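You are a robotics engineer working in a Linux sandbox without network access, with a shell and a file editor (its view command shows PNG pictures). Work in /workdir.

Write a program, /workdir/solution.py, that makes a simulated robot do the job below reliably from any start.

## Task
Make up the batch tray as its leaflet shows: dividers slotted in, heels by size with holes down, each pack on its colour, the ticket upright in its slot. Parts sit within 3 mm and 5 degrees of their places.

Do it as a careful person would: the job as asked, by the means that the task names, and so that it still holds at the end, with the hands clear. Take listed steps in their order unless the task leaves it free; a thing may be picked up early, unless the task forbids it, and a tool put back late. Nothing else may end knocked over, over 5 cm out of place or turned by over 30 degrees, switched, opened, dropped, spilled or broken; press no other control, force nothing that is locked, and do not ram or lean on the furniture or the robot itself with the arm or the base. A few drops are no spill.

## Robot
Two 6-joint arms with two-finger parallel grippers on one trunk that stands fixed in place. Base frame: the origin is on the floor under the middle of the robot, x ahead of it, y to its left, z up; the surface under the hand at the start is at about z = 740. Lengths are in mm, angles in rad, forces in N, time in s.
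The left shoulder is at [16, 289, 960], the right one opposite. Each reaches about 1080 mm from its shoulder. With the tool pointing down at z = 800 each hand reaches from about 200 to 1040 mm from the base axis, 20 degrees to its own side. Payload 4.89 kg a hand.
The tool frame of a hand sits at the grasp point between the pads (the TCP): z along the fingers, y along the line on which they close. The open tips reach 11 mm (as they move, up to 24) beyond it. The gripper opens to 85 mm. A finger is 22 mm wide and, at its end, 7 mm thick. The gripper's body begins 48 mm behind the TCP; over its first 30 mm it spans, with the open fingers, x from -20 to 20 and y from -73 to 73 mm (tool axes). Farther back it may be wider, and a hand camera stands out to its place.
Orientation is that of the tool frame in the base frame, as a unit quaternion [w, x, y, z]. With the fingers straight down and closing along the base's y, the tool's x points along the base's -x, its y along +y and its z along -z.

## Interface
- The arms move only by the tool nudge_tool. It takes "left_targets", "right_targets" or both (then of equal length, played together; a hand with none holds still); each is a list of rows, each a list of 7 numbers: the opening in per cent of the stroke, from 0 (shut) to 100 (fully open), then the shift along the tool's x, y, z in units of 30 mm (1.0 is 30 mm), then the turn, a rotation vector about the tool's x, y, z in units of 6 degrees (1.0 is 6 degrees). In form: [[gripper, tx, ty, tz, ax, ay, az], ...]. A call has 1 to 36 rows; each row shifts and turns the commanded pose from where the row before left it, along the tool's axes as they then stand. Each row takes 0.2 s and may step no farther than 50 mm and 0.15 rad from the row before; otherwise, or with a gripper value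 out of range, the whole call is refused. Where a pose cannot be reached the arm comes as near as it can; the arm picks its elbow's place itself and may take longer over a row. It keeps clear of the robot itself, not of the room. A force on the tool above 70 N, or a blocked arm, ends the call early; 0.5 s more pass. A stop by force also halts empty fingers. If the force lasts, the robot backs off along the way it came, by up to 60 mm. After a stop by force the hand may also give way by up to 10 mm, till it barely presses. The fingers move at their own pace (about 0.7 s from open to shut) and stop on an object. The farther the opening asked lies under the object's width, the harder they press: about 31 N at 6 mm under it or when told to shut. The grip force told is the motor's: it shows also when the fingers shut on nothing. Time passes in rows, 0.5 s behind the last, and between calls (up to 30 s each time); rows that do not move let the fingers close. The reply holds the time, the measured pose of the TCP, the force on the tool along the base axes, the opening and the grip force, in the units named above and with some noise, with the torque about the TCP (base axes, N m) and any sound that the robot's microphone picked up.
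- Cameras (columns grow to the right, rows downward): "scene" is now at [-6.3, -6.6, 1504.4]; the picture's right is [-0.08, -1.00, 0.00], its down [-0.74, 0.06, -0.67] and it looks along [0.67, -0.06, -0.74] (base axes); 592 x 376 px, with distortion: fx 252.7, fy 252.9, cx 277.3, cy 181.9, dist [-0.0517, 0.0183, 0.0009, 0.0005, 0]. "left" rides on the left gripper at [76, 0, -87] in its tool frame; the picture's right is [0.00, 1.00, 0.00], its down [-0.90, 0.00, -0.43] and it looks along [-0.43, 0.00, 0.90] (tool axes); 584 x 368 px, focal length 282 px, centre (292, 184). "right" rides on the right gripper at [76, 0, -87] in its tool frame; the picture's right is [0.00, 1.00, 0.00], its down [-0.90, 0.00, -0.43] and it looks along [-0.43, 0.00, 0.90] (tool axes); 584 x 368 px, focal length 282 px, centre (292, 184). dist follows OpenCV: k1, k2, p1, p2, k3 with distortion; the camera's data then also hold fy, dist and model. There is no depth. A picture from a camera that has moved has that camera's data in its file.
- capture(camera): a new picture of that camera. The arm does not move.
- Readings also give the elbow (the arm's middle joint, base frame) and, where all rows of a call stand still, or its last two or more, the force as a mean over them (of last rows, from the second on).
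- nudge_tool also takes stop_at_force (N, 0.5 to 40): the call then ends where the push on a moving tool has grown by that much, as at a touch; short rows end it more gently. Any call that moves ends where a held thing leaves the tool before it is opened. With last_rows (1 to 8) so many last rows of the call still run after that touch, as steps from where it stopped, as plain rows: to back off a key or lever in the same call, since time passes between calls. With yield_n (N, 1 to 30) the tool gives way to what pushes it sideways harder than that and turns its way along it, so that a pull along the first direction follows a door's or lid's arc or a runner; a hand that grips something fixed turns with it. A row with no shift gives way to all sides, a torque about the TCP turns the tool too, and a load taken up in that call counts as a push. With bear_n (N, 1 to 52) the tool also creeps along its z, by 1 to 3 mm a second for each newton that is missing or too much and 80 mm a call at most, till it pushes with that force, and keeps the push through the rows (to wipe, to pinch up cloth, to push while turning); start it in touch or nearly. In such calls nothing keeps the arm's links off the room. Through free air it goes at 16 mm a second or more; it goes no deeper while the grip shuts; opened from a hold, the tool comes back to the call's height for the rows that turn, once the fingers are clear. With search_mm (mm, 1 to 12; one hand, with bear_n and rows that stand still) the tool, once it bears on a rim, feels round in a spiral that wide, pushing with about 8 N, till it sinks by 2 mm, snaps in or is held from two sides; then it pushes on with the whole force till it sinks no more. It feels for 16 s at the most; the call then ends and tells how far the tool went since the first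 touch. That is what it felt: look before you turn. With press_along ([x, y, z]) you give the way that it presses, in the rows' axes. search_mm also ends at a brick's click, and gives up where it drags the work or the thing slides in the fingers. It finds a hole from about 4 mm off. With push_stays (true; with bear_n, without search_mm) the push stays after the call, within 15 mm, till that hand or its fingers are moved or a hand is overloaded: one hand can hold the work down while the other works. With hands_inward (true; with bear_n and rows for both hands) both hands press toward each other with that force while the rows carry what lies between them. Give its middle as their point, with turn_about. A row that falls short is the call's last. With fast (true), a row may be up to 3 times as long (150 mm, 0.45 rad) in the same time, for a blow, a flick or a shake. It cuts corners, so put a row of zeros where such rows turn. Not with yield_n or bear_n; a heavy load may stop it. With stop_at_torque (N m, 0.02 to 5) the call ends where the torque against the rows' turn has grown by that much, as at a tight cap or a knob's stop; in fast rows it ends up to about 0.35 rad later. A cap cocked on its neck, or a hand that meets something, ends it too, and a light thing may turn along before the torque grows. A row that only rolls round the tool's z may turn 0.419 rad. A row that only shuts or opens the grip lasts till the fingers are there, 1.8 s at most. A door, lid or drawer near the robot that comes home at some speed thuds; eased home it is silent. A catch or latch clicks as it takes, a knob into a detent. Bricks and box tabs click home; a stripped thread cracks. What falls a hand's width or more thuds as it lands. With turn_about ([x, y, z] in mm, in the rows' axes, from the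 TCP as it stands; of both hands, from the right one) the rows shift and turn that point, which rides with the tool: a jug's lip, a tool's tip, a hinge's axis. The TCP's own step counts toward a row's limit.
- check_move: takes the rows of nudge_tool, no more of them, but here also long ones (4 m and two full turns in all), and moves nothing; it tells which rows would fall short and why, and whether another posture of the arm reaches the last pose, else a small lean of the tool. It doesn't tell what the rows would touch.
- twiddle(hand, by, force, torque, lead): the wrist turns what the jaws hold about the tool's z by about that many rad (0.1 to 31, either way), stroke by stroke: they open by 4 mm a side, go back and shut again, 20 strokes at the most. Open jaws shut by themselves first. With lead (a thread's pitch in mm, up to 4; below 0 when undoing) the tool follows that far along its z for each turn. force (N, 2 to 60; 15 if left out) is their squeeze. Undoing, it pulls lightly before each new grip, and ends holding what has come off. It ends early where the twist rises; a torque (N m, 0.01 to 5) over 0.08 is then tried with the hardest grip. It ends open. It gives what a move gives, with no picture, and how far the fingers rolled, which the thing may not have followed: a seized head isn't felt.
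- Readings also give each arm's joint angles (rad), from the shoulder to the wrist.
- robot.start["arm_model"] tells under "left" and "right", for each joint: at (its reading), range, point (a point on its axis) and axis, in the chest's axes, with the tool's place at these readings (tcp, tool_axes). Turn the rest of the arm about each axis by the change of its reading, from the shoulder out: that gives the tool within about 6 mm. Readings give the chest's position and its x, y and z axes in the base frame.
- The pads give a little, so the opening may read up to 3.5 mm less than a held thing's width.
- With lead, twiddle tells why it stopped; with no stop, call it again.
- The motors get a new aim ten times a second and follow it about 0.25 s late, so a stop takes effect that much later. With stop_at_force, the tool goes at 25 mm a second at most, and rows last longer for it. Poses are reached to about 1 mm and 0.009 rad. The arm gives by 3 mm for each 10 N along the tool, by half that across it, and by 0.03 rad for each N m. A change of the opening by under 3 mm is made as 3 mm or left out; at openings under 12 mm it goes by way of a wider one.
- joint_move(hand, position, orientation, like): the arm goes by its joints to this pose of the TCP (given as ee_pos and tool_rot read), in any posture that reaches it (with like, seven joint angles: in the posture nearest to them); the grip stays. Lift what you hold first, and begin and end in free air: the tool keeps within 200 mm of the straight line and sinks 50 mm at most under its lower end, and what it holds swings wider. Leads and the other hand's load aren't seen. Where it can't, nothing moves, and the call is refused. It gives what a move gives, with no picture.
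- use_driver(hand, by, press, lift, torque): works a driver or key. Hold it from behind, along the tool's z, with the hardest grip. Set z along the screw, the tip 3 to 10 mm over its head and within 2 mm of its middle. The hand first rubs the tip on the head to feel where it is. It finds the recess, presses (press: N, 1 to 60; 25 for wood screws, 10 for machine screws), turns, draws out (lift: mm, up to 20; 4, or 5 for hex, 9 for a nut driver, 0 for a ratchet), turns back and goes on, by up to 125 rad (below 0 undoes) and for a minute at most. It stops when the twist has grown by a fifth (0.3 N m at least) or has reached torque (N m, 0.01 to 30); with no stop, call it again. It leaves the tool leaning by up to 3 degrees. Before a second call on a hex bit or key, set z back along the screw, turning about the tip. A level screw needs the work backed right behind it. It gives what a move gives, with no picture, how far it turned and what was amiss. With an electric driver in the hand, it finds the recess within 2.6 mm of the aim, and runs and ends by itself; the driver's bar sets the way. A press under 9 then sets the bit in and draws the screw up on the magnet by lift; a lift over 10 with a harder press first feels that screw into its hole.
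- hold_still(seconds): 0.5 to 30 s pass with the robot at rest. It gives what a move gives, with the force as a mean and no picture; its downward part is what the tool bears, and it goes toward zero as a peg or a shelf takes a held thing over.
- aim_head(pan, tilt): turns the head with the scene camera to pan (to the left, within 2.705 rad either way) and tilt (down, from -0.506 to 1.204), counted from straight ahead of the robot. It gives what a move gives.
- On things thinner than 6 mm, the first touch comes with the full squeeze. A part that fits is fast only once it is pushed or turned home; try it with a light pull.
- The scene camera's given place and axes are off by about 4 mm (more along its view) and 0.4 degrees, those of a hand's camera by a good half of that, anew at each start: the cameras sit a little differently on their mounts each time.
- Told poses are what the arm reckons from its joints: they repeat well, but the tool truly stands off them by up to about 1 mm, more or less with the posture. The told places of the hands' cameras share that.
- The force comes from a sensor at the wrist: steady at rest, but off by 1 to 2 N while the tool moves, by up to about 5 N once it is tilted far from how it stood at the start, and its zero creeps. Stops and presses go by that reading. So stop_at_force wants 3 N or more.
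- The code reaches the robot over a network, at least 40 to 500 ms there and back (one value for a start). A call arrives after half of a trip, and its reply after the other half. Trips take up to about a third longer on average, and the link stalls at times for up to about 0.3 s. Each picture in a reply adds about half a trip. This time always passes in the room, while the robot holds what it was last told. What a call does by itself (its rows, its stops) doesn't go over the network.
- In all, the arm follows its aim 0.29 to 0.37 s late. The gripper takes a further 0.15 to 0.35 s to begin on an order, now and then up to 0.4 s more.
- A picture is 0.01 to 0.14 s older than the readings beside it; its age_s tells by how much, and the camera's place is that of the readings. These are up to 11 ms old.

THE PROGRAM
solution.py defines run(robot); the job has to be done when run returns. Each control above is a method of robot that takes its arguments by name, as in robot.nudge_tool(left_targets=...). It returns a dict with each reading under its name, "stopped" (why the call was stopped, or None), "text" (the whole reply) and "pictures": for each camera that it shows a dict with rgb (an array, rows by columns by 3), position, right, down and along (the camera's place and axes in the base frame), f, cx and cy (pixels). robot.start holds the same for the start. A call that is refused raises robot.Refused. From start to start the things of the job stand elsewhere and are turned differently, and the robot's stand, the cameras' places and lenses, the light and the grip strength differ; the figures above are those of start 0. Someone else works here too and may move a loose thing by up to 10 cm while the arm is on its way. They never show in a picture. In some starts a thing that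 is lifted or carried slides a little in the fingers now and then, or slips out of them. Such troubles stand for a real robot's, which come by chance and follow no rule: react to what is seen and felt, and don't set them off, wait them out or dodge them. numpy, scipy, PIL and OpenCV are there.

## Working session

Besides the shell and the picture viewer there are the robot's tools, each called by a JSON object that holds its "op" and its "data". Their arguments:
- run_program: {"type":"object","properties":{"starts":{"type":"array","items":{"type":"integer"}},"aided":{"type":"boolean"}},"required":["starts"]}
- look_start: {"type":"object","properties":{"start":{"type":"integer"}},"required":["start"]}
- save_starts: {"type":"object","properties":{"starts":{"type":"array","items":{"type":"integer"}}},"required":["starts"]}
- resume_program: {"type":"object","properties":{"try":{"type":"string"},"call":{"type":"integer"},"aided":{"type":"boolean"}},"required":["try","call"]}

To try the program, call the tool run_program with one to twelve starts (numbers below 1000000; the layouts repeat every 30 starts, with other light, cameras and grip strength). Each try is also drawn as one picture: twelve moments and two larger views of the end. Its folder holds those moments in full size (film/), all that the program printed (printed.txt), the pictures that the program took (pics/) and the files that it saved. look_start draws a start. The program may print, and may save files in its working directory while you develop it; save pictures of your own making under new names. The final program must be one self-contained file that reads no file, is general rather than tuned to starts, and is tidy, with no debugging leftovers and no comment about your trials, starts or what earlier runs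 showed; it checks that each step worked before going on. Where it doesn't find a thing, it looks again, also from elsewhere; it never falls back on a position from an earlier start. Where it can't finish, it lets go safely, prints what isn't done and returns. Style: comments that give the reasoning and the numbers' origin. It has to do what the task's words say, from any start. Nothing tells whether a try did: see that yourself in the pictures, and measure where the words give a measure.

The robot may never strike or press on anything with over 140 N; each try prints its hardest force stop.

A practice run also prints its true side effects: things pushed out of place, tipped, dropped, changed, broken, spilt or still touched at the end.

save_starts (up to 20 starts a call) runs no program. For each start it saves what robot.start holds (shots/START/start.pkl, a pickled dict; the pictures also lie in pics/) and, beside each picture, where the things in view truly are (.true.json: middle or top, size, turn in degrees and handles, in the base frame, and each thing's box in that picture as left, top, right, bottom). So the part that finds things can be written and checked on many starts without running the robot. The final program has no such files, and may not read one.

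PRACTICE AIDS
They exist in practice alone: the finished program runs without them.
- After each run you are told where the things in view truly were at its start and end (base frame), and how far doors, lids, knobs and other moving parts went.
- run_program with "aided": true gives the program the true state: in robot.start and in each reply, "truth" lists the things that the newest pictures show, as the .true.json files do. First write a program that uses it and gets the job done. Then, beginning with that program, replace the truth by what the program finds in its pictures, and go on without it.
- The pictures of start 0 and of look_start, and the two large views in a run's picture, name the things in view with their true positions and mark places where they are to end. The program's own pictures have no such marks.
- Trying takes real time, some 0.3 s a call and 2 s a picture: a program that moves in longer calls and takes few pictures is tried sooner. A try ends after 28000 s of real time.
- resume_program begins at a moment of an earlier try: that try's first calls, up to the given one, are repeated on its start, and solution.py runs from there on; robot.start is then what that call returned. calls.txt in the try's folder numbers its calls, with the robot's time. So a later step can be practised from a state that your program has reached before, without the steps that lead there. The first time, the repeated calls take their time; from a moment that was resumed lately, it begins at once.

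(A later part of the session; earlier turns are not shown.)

```bash
cd /workdir && cat src/3_vision.py
```

```text
# ----------------------------------------------------------------------------------- vision

def tip_reach(opening):
    """How far the finger tips stand beyond the TCP: they swing on 57.5 mm links."""
    return np.sqrt(57.5 ** 2 - (opening / 2 - 5.5) ** 2) - 33.0


def finger_bodies(opening):
    """Convex pieces of both fingers in the tool frame: pad, its backing and the linkage."""
    y, tip = opening / 2, tip_reach(opening)
    finger = [corners((-11, 11), (y, y + 7), (tip - 38, tip)),
              np.r_[corners((-8, 8), (y + 7,), (tip - 42, tip - 5)), corners((-8, 8), (y + 13.5,), (tip - 42, tip - 9))],
              np.r_[corners((-15, 15), (y, y + 33), (tip - 41,)), corners((-20, 20), (7, 70), (-72,))]]
    return finger + [piece * (1, -1, 1) for piece in finger]


HAND_BODIES = [np.r_[corners((-20, 20), (-20, 20), (-48,)), corners((-56, 42), (-72, 72), (-80, -95)),
                     corners((-56, 56), (-56, 56), (-300,))],
               corners((40, 100), (-24, 24), (-80, -130))]


class View:
    """A hand camera's picture, with its place and the parts of it that hands and loads hide."""

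    def __init__(self, hand, picture, mount):
        axes = np.column_stack([picture["right"], picture["down"], picture["along"]])
        self.told = frame(picture["position"], Rotation.from_matrix(axes).as_rotvec())
        self.hand, self.mount = hand, mount
        self.f = picture["f"]
        # The given centre counts from the picture's corner, the arrays from the first pixel's middle.
        self.centre = np.array([picture["cx"], picture["cy"]]) - 0.5
        self.image = cv2.GaussianBlur(np.asarray(picture["rgb"], np.float32), (0, 0), 0.6)
        self.free = np.zeros(self.image.shape[:2], np.uint8)
        self.free[3:-3, 3:-3] = 1
        # Most of a picture is plain, so the median step between pixels tells the grain.
        self.grain = 1.0 + 2.0 * np.median(np.abs(self.image[:, 2:] - self.image[:, :-2]))

    @property
    def pose(self):
        return self.told @ frame(self.mount[:3], self.mount[3:])

    def project(self, points):
        local = apply(inverse(self.pose), points)
        return local[..., :2] / np.maximum(local[..., 2:], 5.0) * self.f + self.centre, local

    def rays(self, pixels):
        """For each pixel, the step along its ray that goes 1 mm deeper into the picture."""
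        level = (pixels - self.centre) / self.f
        return np.concatenate([level, np.ones_like(level[..., :1])], -1) @ self.pose[:3, :3].T

    def paint(self, mask, points, value, margin):
        pixels, local = self.project(points)
        if local[:, 2].max() > 20:
            hull = cv2.convexHull(np.round(pixels).astype(np.int32))
            cv2.fillConvexPoly(mask, hull, value)
            cv2.polylines(mask, [hull], True, value, 2 * margin)

    def hide(self, points, margin=3):
        self.paint(self.free, points, 0, margin)

    def sample(self, pixels, source=None):
        pixels = pixels.astype(np.float32)
        return cv2.remap(self.image if source is None else source, pixels[..., 0], pixels[..., 1],
                         cv2.INTER_LINEAR)

    def shows(self, points):
        return self.sample(self.project(points)[0][None], self.free)[0] > 0

    def colours(self, points):
        pixels = self.project(points)[0][None]
        return self.sample(pixels)[0][self.sample(pixels, self.free)[0] > 0]

    def plan(self, grid):
        """The picture redrawn on a level grid of points, and where that is not hidden."""
        pixels, local = self.project(grid)
        cell = np.linalg.norm(grid[0, 1] - grid[0, 0]) * self.f / max(np.median(local[..., 2]), 50)
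        smooth = cv2.GaussianBlur(self.image, (0, 0), max(0.3, 0.4 * cell))
        return self.sample(pixels, smooth), self.sample(pixels, self.free) > 0


class Match:
    """Where a model's visible edges show in a picture, looking up to reach mm to either side.

    Per point: off, how far beside it the edge lies (px); clear, how plain that edge is (0 to 1);
    scale, the size of a millimetre (px); by_pose and by_mount, how the point moves across its edge
    with the thing's pose and with the camera's.
    """

    def __init__(self, view, model, pose, reach):
        points = model.contour(pose, view.pose[:3, 3])
        pixels, local = view.project(points)
        tangent = view.project(points + model.tangents @ pose[:3, :3].T)[0] - pixels
        scale = view.f / np.maximum(local[:, 2], 5.0)
        length = np.linalg.norm(tangent, axis=1)
        self.seen = seen = (view.shows(points) & (length > 0.25 * scale)
                            & model.in_sight(pose, view.pose[:3, 3]))
        self.reach, self.scale, self.kinds = reach, scale[seen], model.kinds[seen]
        local, tangent = local[seen], tangent[seen] / length[seen, None]
        normal = tangent[:, ::-1] * (1, -1)
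        self.off = self.clear = np.zeros(0)
        if seen.any():
            self.off, self.clear = self.search(view, pixels[seen], tangent, normal)
        in_camera = np.c_[normal, -np.sum(normal * local[:, :2], 1) / local[:, 2]] * self.scale[:, None]
        in_thing = in_camera @ view.pose[:3, :3].T @ pose[:3, :3]
        self.by_pose = np.c_[in_thing, np.cross(model.points[seen], in_thing)]
        self.by_mount = -np.c_[in_camera, np.cross(local, in_camera)]

    def search(self, view, pixels, tangent, normal):
        span = max(2.5, self.reach * np.median(self.scale))
        steps = np.arange(-np.ceil(2 * span) - 3, np.ceil(2 * span) + 4) / 2     # half pixels
        across = pixels[:, None] + normal[:, None] * steps[:, None]
        profile = sum(view.sample(across + k * tangent[:, None]) for k in (-1, 0, 1)) / 3
        # The colour that shows a step best counts: where red and green are burnt out, blue may not be.
        rise = profile[:, 5:-1] - profile[:, 1:-5]
        dip = (profile[:, 6:] + profile[:, :-6] - 2 * profile[:, 3:-3]).mean(2)
        kinds, steps = self.kinds[:, None], steps[3:-3]
        response = np.select([kinds == LINE, kinds == OUTLINE], [dip, np.abs(rise).max(2)], rise.max(2))

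        middle = response[:, 1:-1]
        peak = (middle >= response[:, :-2]) & (middle > response[:, 2:])
        peak &= view.sample(across[:, 4:-4], view.free) > 0
        merit = np.sqrt(np.maximum(middle, 0)) * peak * np.exp(-0.5 * (steps[1:-1] / span) ** 2)
        row, best = np.arange(len(merit)), merit.argmax(1) + 1
        before, top, after = (response[row, best + k] for k in (-1, 0, 1))
        off = steps[best] + 0.25 * (before - after) / np.minimum(before - 2 * top + after, -1e-6)
        found = merit.max(1) > 0
        return off * found, found * top ** 2 / (top ** 2 + (1.5 * view.grain) ** 2)

    def weights(self):
        """For least squares: a plain edge is good to half a pixel, and far ones are likely strays."""
        width = np.maximum(0.6, 0.5 * self.reach * self.scale)
        return (self.kinds != ABSENT) * self.clear / (1 + (self.off / width) ** 2) ** 2 / 0.5 ** 2


def agreement(views, model, pose, least=0.3):
    """The share of the visible edges that lie within 0.8 mm or 0.8 px; 0 if too few are in view."""
    hits, count, seen = 0.0, 0, False
    for view in views:
        match = Match(view, model, pose, 2.5)
        hit = match.clear * (np.abs(match.off) < 0.8 * np.maximum(1, match.scale))
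        hits += np.sum(np.where(match.kinds == ABSENT, -2, 1) * hit)
        count += np.sum(match.kinds != ABSENT)
        seen |= match.seen
    return float(hits / count) if np.mean(seen) >= least and count else 0.0


def gauss_newton(terms, spread, state):
    """One step for unknowns now at state, each expected within its spread of zero (0 holds it fast)."""
    matrix, pull = np.eye(len(spread)), -state / np.where(spread > 0, spread, np.inf)
    for match, slope in terms:
        slope, weights = slope * spread, match.weights()
        matrix += slope.T @ (slope * weights[:, None])
        pull += slope.T @ (weights * match.off)
    return np.linalg.solve(matrix, pull) * spread


LYING = (30, 30, 0, 0, 0, 0.5)      # a thing on level ground can only shift and turn
STANDING = (30, 30, 0, 0.05, 0, 0.5)        # the ticket may also lean by some 4 degrees in its stand
TUMBLED = (10, 10, 10, 0.3, 0.3, 0.3)


def fit(views, model, pose, spread=LYING, reaches=(5, 3, 2, 1, 1), least=0.3):
    """Move a model onto its edges in the pictures. Returns the agreement and the pose."""
    moved = np.zeros(6)
    for reach in reaches:
        matches = [Match(view, model, pose, reach) for view in views]
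        step = gauss_newton([(match, match.by_pose) for match in matches], np.array(spread, float), moved)
        pose, moved = pose @ frame(step[:3], step[3:]), moved + step
    return agreement(views, model, pose, least), pose


def best_fit(views, model, poses, **options):
    return max((fit(views, model, pose, **options) for pose in poses), key=lambda result: result[0],
               default=(0.0, None))


def calibrate(views, model, pose):
    """Correct both cameras' mounts on pictures of one thing from many sides. Returns its pose.

    The task gives a mount as off by some 2 mm, more along its view, and 0.25 degrees. The arm's own
    error, about 0.4 mm, differs with the posture, so each picture gets a small correction of its own.
    """
    mount, arm = (2, 2, 3.5, 0.005, 0.005, 0.005), (0.4, 0.4, 0.4, 0.0007, 0.0007, 0.0007)
    spread = np.concatenate([LYING, mount, mount] + [arm] * len(views))
    state = np.zeros((3 + len(views), 6))
    # While most edges are still matched to their neighbours, each round gains only a little.
    for reach in np.repeat((8, 6, 4, 3, 2, 1), 4):
        terms = []
        for index, view in enumerate(views):
            rows = [1 + HANDS.index(view.hand), 3 + index]
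            view.mount = state[rows].sum(0)
            match = Match(view, model, pose, reach)
            slope = np.zeros((len(match.off),) + state.shape)
            slope[:, 0], slope[:, rows] = match.by_pose, match.by_mount[:, None]
            terms.append((match, slope.reshape(-1, state.size)))
        step = gauss_newton(terms, spread, state.ravel()).reshape(-1, 6)
        pose, state = pose @ frame(step[0, :3], step[0, 3:]), state + step
    return pose, dict(zip(HANDS, state[1:3]))


def level_grid(centre, half, cell, z):
    xs, ys = (np.arange(c - h, c + h + cell / 2, cell) for c, h in zip(centre, np.broadcast_to(half, 2)))
    return np.stack(np.broadcast_arrays(xs[None], ys[:, None], float(z)), -1)


def edge_field(views, grid):
    """Direction of the edges on a level, as a doubled angle so that bright and dark sides count alike."""
    field, count = np.zeros(grid.shape[:2] + (2,), np.float32), np.zeros(grid.shape[:2], np.float32)
    for view in views:
        image, free = view.plan(grid)
        free = ndimage.binary_erosion(free)
        gx, gy = cv2.Sobel(image, -1, 1, 0) / 4, cv2.Sobel(image, -1, 0, 1) / 4
        energy = (gx * gx + gy * gy).sum(2) + 3 * (2.5 * view.grain) ** 2
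        field += np.stack([(gx * gx - gy * gy).sum(2), 2 * (gx * gy).sum(2)], -1) * (free / energy)[..., None]
        count += free
    return cv2.GaussianBlur(field / np.maximum(count, 1)[..., None], (0, 0), 0.7)


class Sweep:
    """Tries models at every place within half of centre, on the pictures' edges redrawn layer by layer."""

    LAYER, DIRECTIONS = 3.0, 12

    def __init__(self, views, centre, half, radius, cell=2.0):
        self.views, self.cell, self.border = views, cell, int(radius / cell) + 2
        self.grid = level_grid(centre, np.add(half, self.border * cell), cell, BENCH)
        self.centre, self.half, self.layers = centre, half, {}

    def covers(self, point):
        return bool(np.all(np.abs(point[:2] - self.centre[:2]) < self.half))

    def layer(self, index):
        """For each direction, how well an edge that way fits at each place of a layer."""
        if index not in self.layers:
            field = edge_field(self.views, self.grid + (0, 0, index * self.LAYER))
            angles = np.linspace(0, 2 * np.pi, self.DIRECTIONS, endpoint=False)
            self.layers[index] = [-field @ np.float32([np.cos(angle), np.sin(angle)]) for angle in angles]
        return self.layers[index]

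    def likeliest(self, model, stance, yaws, count, most_points=70):
        """The best places and yaws for a model at the height and tilt of stance, as (score, pose)."""
        # An edge that stands upright has no direction on a layer.
        some = np.flatnonzero(np.abs(model.tangents @ stance[2, :3]) < 0.9)
        some = some[::len(some) // most_points + 1]
        height, width = np.subtract(self.grid.shape[:2], 2 * self.border)
        best, best_yaw = np.full((height, width), -np.inf, np.float32), np.zeros((height, width))
        for yaw in yaws:
            pose = flat(0, 0, -BENCH, yaw) @ stance
            spots = np.round(apply(pose, model.points[some]) / (self.cell, self.cell, self.LAYER)).astype(int)
            tx, ty, _ = pose[:3, :3] @ model.tangents[some].T
            # Where there must be no edge, one counts against the place: half a turn of the doubled angle.
            turns = np.arctan2(ty, tx) / np.pi + (model.kinds[some] == ABSENT) / 2
            directions = np.round(turns * self.DIRECTIONS).astype(int) % self.DIRECTIONS
            score = np.zeros_like(best)
            for (x, y, z), direction in zip((spots + (self.border, self.border, 0)).tolist(), directions):
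                score += self.layer(z)[direction][y:y + height, x:x + width]
            best_yaw[score > best] = yaw
            np.maximum(score, best, out=best)
        rows, columns = np.nonzero(best == ndimage.maximum_filter(best, int(14 / self.cell) | 1))
        order = np.argsort(-best[rows, columns])[:count]
        return [(best[row, column] / len(spots),
                 flat(*self.grid[row + self.border, column + self.border, :2], 0, best_yaw[row, column]) @ stance)
                for row, column in zip(rows[order], columns[order])]


def yellowness(view):
    """Green over the mean of red and blue, against the picture's median, which tells the camera's colour cast.

    Bench, paper and steel come to 1, the tray's wood to 1.2 at most, and the ticket to 1.3 or more even in a glare.
    """
    red, green, blue = np.moveaxis(view.image + 5, 2, 0)
    ratio = green ** 2 / (red * blue)
    return np.where((red > 0.75 * green) & (view.free > 0), ratio / np.median(ratio[view.free > 0]), np.float32(1))


def yellow_spots(views, heights):
    """Where yellow patches no larger than the ticket lie, if their middles are at those heights over the bench."""
    spots = {}
    for view in views:
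        yellow = yellowness(view)
        for least in (1.25, 1.45):      # how yellow it looks depends on the light
            _, _, boxes, middles = cv2.connectedComponentsWithStats((yellow > least).astype(np.uint8))
            for (_, _, width, height, area), ray in zip(boxes[1:], view.rays(middles[1:])):
                for z in heights:
                    depth = (BENCH + z - view.pose[2, 3]) / min(ray[2], -1e-3)
                    pixel = depth / view.f
                    if 25 < max(width, height) * pixel < 110 and area * pixel ** 2 > 250:
                        spot = view.pose[:3, 3] + depth * ray
                        spots[tuple(np.round(spot / 7))] = spot
    return list(spots.values())


def yellow_cards(views, spots):
    """For each spot, how the ticket would best lie there to be yellow within its outline and not round it."""
    length, _, height = TICKET_SIZE
    ring = along(np.array([(-1, 0, -1), (1, 0, -1), (1, 0, 1), (-1, 0, 1), (-1, 0, -1)], float), 0.4)[0]
    points = np.r_[ring * (length / 2 - 5, 0, height / 2 - 5), ring * (length / 2 + 5, 0, height / 2 + 5)]
    turns = Rotation.from_euler("ZXY", list(itertools.product(range(0, 360, 15), range(0, 91, 15), range(0, 180, 15))),
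                                degrees=True)
    turned = np.einsum("tij,pj->tpi", turns.as_matrix(), points)
    masks, found = [np.clip((yellowness(view) - 1.1) / 0.25, 0, 1) for view in views], []
    for spot in spots:
        seen = np.mean([view.sample(view.project(turned + spot)[0], mask) for view, mask in zip(views, masks)], 0)
        scores = seen[:, :len(ring)].mean(1) - seen[:, len(ring):].mean(1)
        found += [(scores[k], frame(spot, turns[k].as_rotvec()) @ inverse(TICKET.middle))
                  for k in np.argsort(-scores)[:4] if scores[k] > 0.2]
    return found


def top_up(views, pose):
    """The ticket's pose, turned end for end if need be: its heading is printed near its top, and its foot is blank."""
    length, _, height = TICKET_SIZE
    band = corners(np.linspace(-0.35, 0.35, 30) * length, (0,), np.linspace(0.7, 0.86, 5) * height)

    def lettering(pose):
        """The plainest picture of the band counts, since a wall's edge may cross it in another."""
        seen = [view.colours(apply(pose, band)) for view in views]
        return min((np.abs(np.diff(colours.reshape(30, -1), axis=0)).mean() for colours in seen if len(colours) == len(band)),
                   default=0)

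    return max(pose, pose @ TICKET.middle @ pitched(np.pi) @ inverse(TICKET.middle), key=lettering)
```

```bash
cd /workdir && cat src/5_scene.py
```

```text
# ------------------------------------------------------------------------------------ scene

SURE = 0.68         # a thing's own model agrees by 0.8 to 1, one of the next size by 0.6 at most
YAW_STEP = {"heel": 15 * DEG, "pack": 6 * DEG, "divider": 2 * DEG}      # 4 to 7 mm at the ends


class Relief:
    """Heights over the bench, on a grid of cell mm."""

    ORIGIN, EXTENT = np.array([200.0, -800.0]), np.array([1100, 1600])

    def __init__(self, cell=1):
        self.cell, self.heights = cell, np.zeros(self.EXTENT[::-1] // cell, np.uint8)

    def draw(self, tops):
        """Add things by their upper outlines, each a millimetre wider for the error of sight and hand."""
        for top in sorted(tops, key=lambda top: top[:, 2].max()):
            polygon = [np.round((top[:, :2] - self.ORIGIN) * 16).astype(np.int32)]
            height = int(max(0, round(top[:, 2].max() - BENCH)))
            cv2.fillPoly(self.heights, polygon, height, shift=4)
            cv2.polylines(self.heights, polygon, True, height, 2, shift=4)
        return self

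    def cells(self, points):
        cells = np.clip(np.round((points[..., :2] - self.ORIGIN) / self.cell).astype(int), 0, self.EXTENT // self.cell - 1)
        return cells[..., 1], cells[..., 0]

    def depths(self, points):
        """How far under the surface each point lies."""
        return BENCH + self.heights[self.cells(points)] - points[..., 2]

    def lift_needed(self, pose, points):
        return float(self.depths(apply(pose, points)).max())


class Surroundings(Relief):
    """The things that are no part of the job, as far as pictures from several sides can tell.

    Where a pixel shows the bench or a known thing, its whole ray is free of them. What no picture
    clears that way, and has more of the same under it, is taken for solid.
    """

    def __init__(self, views, known):
        super().__init__(cell=4)
        masks = [self.bench_pixels(view, known) for view in views]
        grid = level_grid(self.ORIGIN + (self.EXTENT - self.cell) / 2, (self.EXTENT - self.cell) / 2, self.cell, BENCH)

        def cleared(height):
            return np.any([view.sample(view.project(grid + (0, 0, height))[0], mask) for view, mask in zip(views, masks)], 0)

        # The bench's front edge is where its colour begins, going away from the robot.
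        middle = np.abs(grid[:, 0, 1]) < 400
        bench = ndimage.binary_opening(cleared(0)[middle], np.ones((3, 5)))
        slope, start = stats.siegelslopes(grid[0, bench.argmax(1), 0] - self.cell / 2, grid[middle, 0, 1])
        _, self.edge = fit(views, Model().trace([(0, -500, 0), (0, 500, 0)], OUTLINE, 5.0, closed=False),
                           flat(start, 0, BENCH, -slope), spread=(10, 0, 0, 0, 0, 0.01), reaches=(8, 6, 4, 3, 2, 1))
        log('edge', start, slope, _, show(self.edge))  #DEV
        self.brink = self.inland(grid) < -20        # the cells that are well beyond it
        solid = ndimage.binary_opening(~cleared(4) & (self.inland(grid) > 20))
        # Low down it may overhang its foot by up to 28 mm, as a label does that sticks out of a printer.
        within = ndimage.distance_transform_edt(~solid) * self.cell <= 28
        for height in range(4, 255, 10):
            unseen = ~cleared(height)
            solid = ndimage.binary_dilation(solid, iterations=2, mask=unseen & within & (height < 100)) & unseen
            self.heights[solid] = min(255, height + 8)

    @staticmethod
    def bench_pixels(view, known):
        """Wood, tape and board are about as warm in colour as the bench; steel, plastic and paper are not."""
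        usual = np.median(view.colours(level_grid((700, 0), (200, 520), 10, BENCH).reshape(-1, 3)), 0)
        red, green, blue = np.moveaxis(np.log((cv2.GaussianBlur(view.image, (0, 0), 0.8) + 8) / (usual + 8)), 2, 0)
        mask = ((red - blue > -0.2) & (red - green < 0.2)).astype(np.uint8)
        for points in known:
            view.paint(mask, points, 1, margin=4)
        # The drawings on the leaflets have the same colours, but they are islands.
        _, labels, boxes, _ = cv2.connectedComponentsWithStats(cv2.erode(mask & view.free, np.ones((3, 3))))
        return ((labels > 0) & (boxes[labels, 4] > 5000)).astype(np.uint8)

    def inland(self, points):
        """How far behind the bench's front edge points lie."""
        return apply(inverse(self.edge), points)[..., 0]

    def doubt(self, pose, points):
        """The share of the points that may be in a strange thing."""
        points = apply(pose, points)
        return float(np.mean(self.depths(points) > np.maximum(0, BENCH + 1 - points[:, 2])))


class Part:
    def __init__(self, kind):
        self.kind = kind
        self.pose = None        # while it is in a hand or has to be looked for
        self.near = None        # a point near which to look for it
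        self.home = None        # where it last stood in its holder or lay on the bench
        self.shunned = []       # tool poses at which the hand met something on the way to it
        self.slides = 0         # how often it has been slid since it was last lifted
        self.ruled_out = []     # points round which it was looked for in vain

    def lose(self, near):
        self.pose, self.near = None, near


class Scene:
    """What is known of the things on the bench."""

    def __init__(self, tray):
        self.tray, self.rack, self.stand, self.surroundings = tray, None, None, None
        kinds = 2 * list(DIVIDERS.values()) + 2 * HEELS + PACKS + [TICKET]
        self.parts = [Part(kind) for kind in kinds]

    def over_tray(self, pose):
        x, y = (inverse(self.tray) @ pose)[:2, 3]
        return abs(x) < INSIDE[0] + WALL and -INSIDE[1] - WALL < y < TICKET_SLOT[1] + 4

    def known(self, without=None):
        return [part for part in self.parts if part.pose is not None and part is not without]

    def contents(self):
        return [part for part in self.known() if self.over_tray(part.pose)]

    def tray_model(self):
        return tray_model([(part.kind, inverse(self.tray) @ part.pose) for part in self.contents()])

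    def move_tray(self, tray):
        for part in self.contents():
            part.pose = tray @ inverse(self.tray) @ part.pose
        self.tray = tray

    def settle(self, part, pose):
        """Note where a part is. If it stands as it did at first, its holder is there too."""
        part.pose, part.ruled_out = pose, []
        if is_level(pose) and abs(pose[2, 3] - BENCH - part.kind.rest) < 1 and not self.over_tray(pose):
            part.home = pose
            if part.kind is TICKET:
                self.stand = raised(pose, -TICKET_IN_STAND)

    def tops(self, without=None):
        """The upper outlines of all known things but one."""
        x, y = INSIDE
        tray = [(rectangle(x, y), FLOOR), (rectangle(38.5, 7) + TICKET_SLOT, RIM)]
        for way in (1, -1):
            tray += [(rectangle(WALL / 2, y + WALL) + (way * (x + WALL / 2), 0), RIM),
                     (rectangle(x, WALL / 2) + (0, way * (y + WALL / 2)), RIM)]
            # The ribs that hold the dividers' ends.
            tray += [(rectangle(6.4, 2.7) + (slot, way * (y - 2.7)), RIM) for slot in SHORT_SLOTS]
            tray += [(rectangle(2.7, 6.4) + (way * (x - 2.7), slot), RIM) for slot in LONG_SLOTS]
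        rack = [(rectangle(12, 55) + (95, 0), 15), (rectangle(12, 55) - (95, 0), 15), (rectangle(83, 8), 5)]
        stand = [(rectangle(30, 20), 8), (rectangle(22, 7), 22)]
        tops = [apply(pose, at_height(*shape)) for pose, shapes in ((self.tray, tray), (self.rack, rack), (self.stand, stand))
                if pose is not None for shape in shapes]
        for part in self.known(without):
            heights = np.linspace(part.kind.height, 0, 1 if is_level(part.pose) else 8)
            tops += [apply(part.pose, at_height(part.kind.outline, z)) for z in heights]
        return tops

    def relief(self, without=None):
        return Relief().draw(self.tops(without))

    def resting_places(self, part):
        """Level spots with room all round, on the bench or on the tray's floor, where a part can wait."""
        if part.kind is TICKET:
            return []
        relief, outline = self.relief(without=part), grown(part.kind.outline, 5.0)
        ring = along(np.r_[outline, outline[:1]], 3.0)[0]
        room = at_height(np.r_[ring, ring / 2], 0)
        columns = HEEL_COLUMNS + (0, 45, PACK_COLUMN, 119) + tuple(way * x for x in range(220, 420, 45) for way in (1, -1))
        places = []
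        for x, y, yaw in itertools.product(columns, (-78, 0, 78, 195), np.arange(0, 360, 45) * DEG):
            pose = self.tray @ flat(x, y, 0, yaw)
            points = apply(pose, room)
            ground = relief.depths(points)
            if (np.ptp(ground) < 0.5 and ground.max() < FLOOR + 0.5 and self.surroundings.inland(points).min() > 10
                    and not self.surroundings.doubt(pose, room)):
                places.append(raised(pose, ground.max()))
        return places

    # ---- finding parts in pictures

    def best_sighting(self, part, views, poses, **options):
        """The best fit from those starting poses that is no other part and no drawing on a leaflet."""
        kind = part.kind
        taken = [(other.pose @ other.kind.middle)[:3, 3] for other in self.known(without=part)]
        siblings = [other for other in HEELS + PACKS if other.family == kind.family and other is not kind]
        relief = self.relief(without=part)
        screen = relief if options.get("spread") is TUMBLED else None
        fits = [fit(views, kind.model(pose).among(screen), pose, least=0.5, **options) for pose in poses]
        for score, pose in sorted(fits, key=lambda result: -result[0]):
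            middle = (pose @ kind.middle)[:3, 3]
            if (score > 0 and all(np.linalg.norm(middle - point) > 9 for point in taken)
                    and all(np.linalg.norm((middle - point)[:2]) > 10 for point in part.ruled_out)
                    and np.mean(relief.depths(apply(pose, kind.body)) > 4) < 0.6
                    and not (self.surroundings and self.surroundings.doubt(pose, kind.body) > 0.6)
                    and all(fit(views, other.upright, pose, least=0.5, **options)[0] < score for other in siblings)):
                return score, pose
        return 0.0, None

    def sighting(self, part, views, poses, **options):
        """A divider's long edges fit anywhere along it and any way round, so its ends and notches get a second round."""
        kind = part.kind
        score, pose = self.best_sighting(part, views, poses, **options)
        if not (score and kind.family == "divider"):
            return score, pose
        turns = [(0, 0, 0), (0, 0, np.pi)] + [(np.pi, 0, 0), (0, np.pi, 0)] * (kind.model(pose) is not kind.upright)
        poses = [pose @ kind.middle @ frame((x, 0, 0), turn) @ inverse(kind.middle) for x in range(-60, 61, 5) for turn in turns]
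        return self.best_sighting(part, views, poses, **options)

    def find_upright(self, part, sweep):
        """Look for a part that stands on the bench or in its holder as at first, or on the tray's floor."""
        kind, views = part.kind, sweep.views
        if kind is TICKET:
            spots = [spot for spot in yellow_spots(views, [kind.rest + 32]) if sweep.covers(spot)]
            # It is the same on both faces, so half a turn covers all ways for it to stand.
            edges = sweep.likeliest(kind.upright, frame((0, 0, BENCH + kind.rest)), np.arange(-180, 0, 6) * DEG, count=60)
            poses = [pose for _, pose in edges if any(distance(pose, frame(spot)) < 45 for spot in spots)]
            poses += [flat(x, y, BENCH + kind.rest, yaw * DEG) for x, y, _ in spots for yaw in range(-165, 0, 30)]
            poses.append(self.tray @ PLACES[TICKET][0])
            score, pose = self.best_sighting(part, views, poses, spread=STANDING, reaches=(12, 8, 5, 3, 2, 1))
            return score, kind.straightened(pose) if score else None
        yaws, poses = np.arange(0, 2 * np.pi, YAW_STEP[kind.family]), []
        for z in {0, kind.rest, FLOOR}:
            poses += [pose for _, pose in sweep.likeliest(kind.upright, frame((0, 0, BENCH + z)), yaws, count=14)
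                      if z in ((FLOOR,) if self.over_tray(pose) else (0, kind.rest))]
        return self.sighting(part, views, poses)

    def find_tumbled(self, part, sweep):
        """Look for a part that has fallen, and may lie aslant on other things."""
        kind, relief, found = part.kind, self.relief(without=part), []
        if kind is TICKET:
            found = yellow_cards(sweep.views, [spot for spot in yellow_spots(sweep.views, range(2, 60, 7)) if sweep.covers(spot)])
            # Flat on the bench it can be burnt out to white by a glare, but there its outline is plain.
            found += [(1 + score, card @ TICKET_ON_CARD) for score, card in
                      sweep.likeliest(CARD.upright, frame((0, 0, BENCH)), np.arange(0, 180, 8) * DEG, count=8)]
        else:
            if kind.family == "divider":        # too long to slope much along its length
                turns = [pitched(pitch * DEG) @ frame(turn=(roll * DEG, 0, 0))
                         for pitch in (0, -3, 3, -6, 6, -10, 10) for roll in (0, 90, -90, 50, -50, 130, -130)]
            else:
                turns = [frame()] + [frame(turn=tilt * DEG * np.array([np.cos(way), np.sin(way), 0]))
                                     for tilt in (15, 30, 48) for way in np.arange(0, 360, 45) * DEG]
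            yaws = np.arange(0, 2 * np.pi, YAW_STEP[kind.family])
            for turn, height in itertools.product(turns, range(1, int(RIM) + 1, 9)):
                stance = turn @ inverse(kind.middle)
                stance = raised(stance, BENCH + height - apply(stance, kind.body)[:, 2].min())
                found += sweep.likeliest(kind.model(turn), stance, yaws, count=2, most_points=45)
        # It can neither be sunk in other things nor float over them.
        poses = []
        for _, pose in sorted(found, key=lambda result: -result[0]):
            depths = relief.depths(apply(pose, kind.body))
            if np.mean(depths > 7) < 0.3 and depths.max() > -9:
                poses.append(pose)
        score, pose = self.sighting(part, sweep.views, poses[:50], spread=TUMBLED, reaches=(6, 4, 3, 2, 1, 1))
        return score, top_up(sweep.views, pose) if score and kind is TICKET else pose
```

```bash
cd /workdir && sed -n 1,330p src/7_job.py
```

```text
# -------------------------------------------------------------------------------------- job

WORK_AREA = ((750.0, 0.0), (400.0, 660.0))      # middle and half size of the bench within reach
TRAVEL = BENCH + 140.0      # an empty hand at this height is over everything on the bench
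PARKED = {hand: flat(450, 520 * SIDE[hand], 1100) @ DOWN for hand in HANDS}
# Of the 3 mm and 5 degrees allowed, 0.7 mm and 1 degree are kept for the error of sight. A part is
# put closer than that, so that the last inspection does not fail it for a second error of sight.
STILL_GOOD, NEAR_ENOUGH = (2.3, 4 * DEG), (1.8, 2.8 * DEG)
MOST_TRIES = 12


class Job:
    def __init__(self, robot):
        self.arms, self.scene = Arms(robot), None
        self.tray_lost = False
        self.undone = None      # the steps still to do, once the parts have been found

    # ---- getting about

    @staticmethod
    def overhead(hand, pose):
        return drawn_in(hand, raised(pose, max(0.0, TRAVEL - pose[2, 3])))

    def travel(self, hand, goal):
        """Take an empty hand to goal, over the top of everything."""
        way = [self.overhead(hand, self.arms.aim[hand]), self.overhead(hand, goal), goal]
        if self.arms.move(hand, *way) or np.linalg.norm(self.arms.pose(hand)[:3, 3] - goal[:3, 3]) > 10:
            raise Trouble(f"the {hand} hand did not get where it should")

    def park(self, hand):
        if np.linalg.norm(self.arms.aim[hand][:3, 3] - PARKED[hand][:3, 3]) > 10:
            self.travel(hand, PARKED[hand])

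    def feel(self, hand, goal, force=4.0, slow=8.0):
        """Go to goal with a stop at touch, the last slow mm at 5 mm a second. Returns the way left."""
        left = goal[:3, 3] - self.arms.aim[hand][:3, 3]
        near = frame(-slow * left / max(np.linalg.norm(left), slow)) @ goal
        way = path(hand, self.arms.aim[hand], near, 4.0, 0.03) + path(hand, near, goal, 1.0, 0.01)
        self.arms.play({hand: way}, stop_at_force=force)
        return float(np.linalg.norm(goal[:3, 3] - self.arms.pose(hand)[:3, 3]))

    def withdraw(self, hand):
        """Draw the fingers back along themselves, and open them wide once they are out of the cells."""
        tool = self.arms.aim[hand]
        self.arms.move(hand, tool @ frame((0, 0, -24)), step=8.0)
        self.arms.opening[hand] = STROKE
        self.arms.move(hand, tool @ frame((0, 0, -34)), hovering(tool))

    # ---- looking

    def overview(self, shift=0.0):
        """Six pictures from 430 mm up that take in the bench; shift moves them for a second opinion."""
        views = []
        for x, y, yaw, pitch in ((740, 250, 0, 27), (840, 480, -90, 10), (545, 370, 0, 12)):
            goals = {hand: camera_at((x - abs(shift) / 2, (y + shift) * SIDE[hand], 1170), yaw * SIDE[hand] * DEG, pitch * DEG)
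                     for hand in HANDS}
            if min(self.arms.aim[hand][2, 3] for hand in HANDS) < 1000:      # under the leaflets' tops
                for hand in HANDS:
                    self.park(hand)
            self.arms.move_both(goals)
            views += [self.arms.view(hand) for hand in HANDS]
        return views

    def look_round(self, point, reach, turn=0):
        """Pictures of a point from three sides, by the hand that gets there best."""
        poses = {}
        for hand in HANDS:
            poses[hand] = []
            for side in (-1, 0, 1):
                options = [(abs(swing - 75) / 10 + (slant - 22) / 4, camera_on(point, reach, (side * swing + turn) * DEG, slant * DEG))
                           for swing in (75, 50, 25) for slant in (22, 32, 42)]
                poses[hand] += by_price(option for option in options if Posture(hand, option[1]).possible())[:1]
        hand = min(HANDS, key=lambda hand: sum(price - 100 for price, _ in poses[hand]) - SIDE[hand] * point[1] / 1000)
        if not poses[hand]:
            raise Trouble("a place to look at is out of reach")
        self.park(OTHER[hand])
        self.arms.opening[hand] = STROKE
        views = []
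        for _, pose in poses[hand]:
            self.travel(hand, pose)
            views.append(self.arms.view(hand))
        return views

    @staticmethod
    def sweep_for_tray(views, model, centre, half):
        sweep = Sweep(views, centre, half, np.hypot(*INSIDE), cell=4.0)
        found = sweep.likeliest(model, frame((0, 0, BENCH)), np.arange(0, 360, 4) * DEG, count=4, most_points=400)
        return best_fit(views, model, [pose for _, pose in found], reaches=(10, 8, 5, 3, 2, 1), least=0.1)

    def set_up(self):
        """Find the tray, correct both cameras' mounts on its prints and find the parts."""
        model = tray_model()
        for shift in (0, -70, 70):
            views, close = self.overview(shift), []
            _, tray = self.sweep_for_tray(views, model, *WORK_AREA)
            for hand in ("right", "left"):
                self.park(OTHER[hand])
                # Turned and slanted differently, so that a mount's shifts and turns can be told apart.
                for yaw, slant in ((-80, 20), (0, 25), (80, 5)):
                    pose = camera_on(tray[:3, 3], 275, yaw * DEG * SIDE[hand], slant * DEG)
                    if Posture(hand, pose).possible():
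                        self.travel(hand, pose)
                        close.append(self.arms.view(hand))
            tray, mounts = calibrate(views + close, model, tray)
            scores = [agreement([view], model, tray) for view in close]
            log('tray', show(tray), mounts, np.array(scores)); _pickle.dump((tray, mounts), open('cal.pickle', 'wb'))  #DEV
            if len(scores) >= 4 and min(scores) > 0.6:
                self.scene, self.arms.mount = Scene(tray), mounts
                return self.take_stock(views, close)
        raise Trouble("the tray was not found")

    def take_stock(self, views, close):
        scene, rack = self.scene, Model()
        for name, y in RACK:
            rack.join(DIVIDERS[name].upright, flat(0, y, 0))
        found = Sweep(views + close, *WORK_AREA, 210, cell=3.0).likeliest(
            rack, frame((0, 0, BENCH + DIVIDERS["long"].rest)), np.arange(0, 360, 2) * DEG, count=5, most_points=250)
        score, pose = best_fit(views + close, rack, [pose for _, pose in found], reaches=(8, 5, 3, 2, 1))
        log('rack', score, show(pose))  #DEV
        if score > 0.5:
            scene.rack = raised(pose, BENCH - pose[2, 3])
            for name, y in RACK[::-1]:
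                part = next(part for part in scene.parts if part.kind is DIVIDERS[name] and part.pose is None)
                scene.settle(part, pose @ flat(0, y, 0))
        sweep = Sweep(views + close, *WORK_AREA, max(kind.half_length for kind in PACKS) + 8)
        for part in scene.parts:
            if part.kind.family != "divider":
                score, pose = scene.find_upright(part, sweep)
                log(' ', part.kind, round(score, 2), show(pose)[[0, 1, 5]] if score else None)  #DEV
                # From so far up, a drawing on a leaflet can pass for a part, so doubtful ones get a closer look.
                if score > SURE + 0.1:
                    scene.settle(part, pose)
                elif score:
                    part.lose(pose[:3, 3])
        for part in scene.parts:
            if part.pose is None:
                self.find(part)
        tray = apply(scene.tray, corners((-168, 168), (-125, 140), (0, RIM)))
        rack = [] if scene.rack is None else [apply(scene.rack, corners((-107, 107), (-55, 55), (0, 15)))]
        scene.surroundings = Surroundings(views, [tray] + rack + [apply(part.pose, part.kind.body) for part in scene.parts])

    def follow_tray(self, views):
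        """Correct the tray's place on pictures that show some of it. Returns False if it is not where it was."""
        scene = self.scene
        score, tray = fit(views, scene.tray_model(), scene.tray, spread=(3, 3, 0, 0, 0, 0.003 * len(views) ** 2), least=0.02)
        log('  tray', round(score, 2), showd(scene.tray, tray)[[0, 1, 5]])  #DEV
        self.tray_lost = score < 0.45
        if not self.tray_lost:
            scene.move_tray(tray)
        return not self.tray_lost

    def find_tray(self):
        scene = self.scene
        for turn in (0, 20, -20):
            views = self.look_round(scene.tray[:3, 3], 360, turn)
            score, tray = self.sweep_for_tray(views, scene.tray_model(), scene.tray[:2, 3], 130)
            if score > 0.45:
                scene.move_tray(tray)
                self.tray_lost = False
                return views
        raise Trouble("the tray is no longer to be seen")

    def sight(self, part, views, centre, half):
        sweep = Sweep(views, centre, half, part.kind.half_length + 45, cell=2.0 if np.max(half) < 200 else 3.0)
        upright = self.scene.find_upright(part, sweep)
        log('  upright', part.kind, round(upright[0], 2), show(upright[1]) if upright[0] else None)  #DEV
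        if upright[0] > SURE + 0.15:
            return upright
        tumbled = self.scene.find_tumbled(part, sweep)
        log('  tumbled', round(tumbled[0], 2), show(tumbled[1]) if tumbled[0] else None)  #DEV
        # With three more ways to move, a tumbled model always fits a little better, also to a part that lies level.
        if upright[0] > tumbled[0] - 0.05 or upright[0] > 0.55 and np.abs(
                apply(upright[1], part.kind.body) - apply(tumbled[1], part.kind.body)).max() < 5:
            return max(upright[0], tumbled[0]), upright[1]
        return tumbled

    def find(self, part):
        """Look for a part round where it was last, and then all over the bench."""
        kind, near = part.kind, part.near
        dump(self, part)  #DEV
        for shift in (0, -70, 70, None):
            if near is not None:
                point = np.r_[near[:2], BENCH + 20]
                # Far enough off to take in the part after a move or a fall of 130 mm.
                score, pose = self.sight(part, self.look_round(point, 260 + 0.7 * kind.half_length, (shift or 0) / 5), point[:2], 130)
                if score > SURE:
                    log('  found', true_error(self.arms, kind, pose))  #DEV
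                    return self.scene.settle(part, pose)
                part.ruled_out.append(point)
            if shift is not None:
                score, pose = self.sight(part, self.overview(shift), *WORK_AREA)
                near = (pose @ kind.middle)[:3, 3] if score else None
        raise Trouble(f"the {kind} was not found")

    def measure(self, part, views, expected):
        """Measure a part on close pictures. Returns False if it is not about there."""
        kind, starts = part.kind, [expected]
        if not is_level(expected):
            spread = (1, 1, 1, 0.02, 0.005, 0.005)
        elif kind is CARD:      # it may have lagged behind the fingers
            spread = LYING
            starts = [expected @ flat(x, y, 0) for x, y in itertools.product(range(-36, 37, 9), repeat=2)]
        elif not kind.faces:
            # A pack fits almost as well when slid along its own arc, so the fit starts from several places.
            spread = LYING
            starts = [expected @ flat(x, 0, 0, yaw * DEG) for x in (0, -5, 5) for yaw in (0, -4, 4)]
        elif kind is TICKET and len(views) > 1:
            spread = STANDING
        else:
            # A plate is seen edge on, and only the rack gives its notches a plain background to tell its place along.
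            spread = (0 if kind is TICKET or self.scene.over_tray(expected) else 2, 30, 0, 0, 0, 0.02)
        model = kind.model(expected).among(None if is_level(expected) else self.scene.relief(without=part))
        score, pose = best_fit(views, model, starts, spread=spread, least=0.15)
        log('  look', round(score, 2), showd(expected, pose)[[0, 1, 5]], true_error(self.arms, kind, pose))  #DEV
        if score < 0.55:
            part.lose((expected @ kind.middle)[:3, 3])
        else:
            part.pose = kind.straightened(pose) if spread is STANDING else pose
        return part.pose is not None

    def check(self, part, hand, expected):
        """Measure a part, and the tray with it, on a picture from right over it."""
        kind, view = part.kind, self.arms.view(hand)
        if not self.measure(part, [view], expected):
            raise Trouble(f"the {kind} is not where it should be")
        pose = part.pose
        if self.scene.over_tray(pose):
            before = self.scene.tray
            self.follow_tray([view])
            if kind.faces and is_level(pose):       # its place along is not seen, but it goes with the tray
                pose = pose @ frame(((inverse(pose) @ self.scene.tray @ inverse(before) @ pose)[0, 3], 0, 0))
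        self.scene.settle(part, pose)

    def inspect(self):
        """Measure all that is in the tray once more, since a later step may have touched an earlier one's part."""
        views = self.look_round(self.scene.tray[:3, 3], 300)
        if not self.follow_tray(views):
            views = self.find_tray()
        for part in self.scene.contents():
            self.measure(part, views, part.pose)

    # ---- taking a part

    def hover_over(self, part, plan):
        """Bring the hand over a part and look once more. Returns the tool's pose for the grasp."""
        self.park(OTHER[plan.hand])
        self.arms.opening[plan.hand] = STROKE
        self.travel(plan.hand, hovering(part.pose @ plan.grasp.take))
        self.check(part, plan.hand, part.pose)
        return part.pose @ plan.grasp.take

    def approach(self, hand, tool, opening):
        """Set the fingers, which takes three rows, and go down to 40 mm before tool."""
        self.arms.opening[hand] = opening
        self.arms.move(hand, *3 * [hovering(tool)], tool @ frame((0, 0, -40)))

    def seize(self, part, plan):
        """Grip a part where it lies. Returns its pose."""
        arms, hand, grasp, kind = self.arms, plan.hand, plan.grasp, part.kind
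        tool = self.hover_over(part, plan)
        pose, opening = part.pose, Planner(self.scene, part).opening(grasp, tool)
        if opening is None:
            raise Trouble(f"there is no room for the fingers at the {kind}")
        self.approach(hand, tool, opening)
        part.lose((pose @ kind.middle)[:3, 3])
        left = self.feel(hand, tool)
        if left > 3 or not arms.shut_on(hand, grasp.width):
            log('  failed', left, arms.width(hand), arms.reading[hand + '_ft_force'])  #DEV
            part.shunned.append(tool)
            arms.grip(hand, opening)
            self.withdraw(hand)
            raise Trouble(f"the fingers did not get hold of the {kind}")
        log('  grip', arms.width(hand), 'of', round(grasp.width, 1), 'opening', round(opening), arms.reading[hand + '_ft_force'])  #DEV
        return pose

    def take(self, part, plan):
        self.seize(part, plan)
        part.slides, tool = 0, self.arms.aim[plan.hand]
        # Straight up, but the ticket has to leave its stand along its own upright.
        way_out = (tool @ inverse(plan.grasp.hold))[:3, 2] if part.kind is TICKET else np.array([0, 0, 1])
        self.arms.move(plan.hand, frame(20 * way_out) @ tool, step=6.0)

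    def carry(self, part, hand, grasp, end):
        """Carry a part to the tool pose end, no higher than what is in the way asks for."""
        start, relief, surroundings = self.arms.aim[hand], self.scene.relief(), self.scene.surroundings
        body = apply(inverse(grasp.hold), part.kind.body)
        whole = np.r_[body, hand_points(round(grasp.width))[::5]]
        level = raised(start, max(0.0, end[2, 3] - start[2, 3]))
        way = [level] + path(hand, level, end, 10.0, 0.035)
        # Whatever the pictures leave in doubt at either end has been dared already.
        dared = max(surroundings.doubt(pose, whole) for pose in (start, end))
        lifts = [max(clearance(part.kind) + relief.lift_needed(pose, whole),
                     next((lift for lift in range(0, 90, 15) if surroundings.doubt(raised(pose, lift), whole) <= dared), 90))
                 for pose in way]
        way = [drawn_in(hand, raised(pose, lift)) for pose, lift in zip(way, ndimage.maximum_filter1d(lifts, 7))]
        log('  carry lifts', np.round(ndimage.maximum_filter1d(lifts, 7)[::3]).astype(int))  #DEV
        if self.arms.move(hand, *way[:-1:3], way[-1], step=33.0, turn=0.11):
            raise Trouble(f"the {part.kind} was held up on its way")

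    def hand_over(self, part, relay):
        arms, first, second = self.arms, relay.hand, relay.onward
        self.carry(part, first, relay.grasp, relay.goal @ relay.grasp.hold)
        tool = arms.pose(first) @ inverse(relay.grasp.hold) @ second.grasp.hold
        arms.opening[second.hand] = 30.0
        self.travel(second.hand, tool @ frame((0, 0, -100)))
        arms.move(second.hand, tool @ frame((0, 0, -30)))
        met = self.feel(second.hand, tool) > 3
        log('  relay', met, showd(tool, arms.pose(second.hand)))  #DEV
        if met or not arms.shut_on(second.hand, second.grasp.width):
            arms.grip(second.hand, 30.0)
            self.withdraw(second.hand)
            raise Trouble(f"the {part.kind} could not be handed over")
        arms.let_go(first, 12.0)
        self.withdraw(first)
        self.park(first)

    # ---- putting it down

    def slot_in(self, hand, kind, hold, seat):
        """Bring a plate part way into its slot. Returns its seat as corrected by touch, or None if it does not go in.

        It has about a millimetre of play along itself. So one end goes in first, short of its wall, and
        is pushed up to it; the other end then swings down about the place where it touches.
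        """
        arms, half, depth = self.arms, kind.half_length, BENCH + RIM - seat[2, 3]
        # A divider's end must stay between its ribs. Its other end stays over the rim even if it has swung in the fingers.
        short, over, inside, rise = (6.0, 20.0, 9.0, 14.0) if kind is TICKET else (2.2, 12.0, 16.0, 30.0)
        slope = rise / (2 * half)
```

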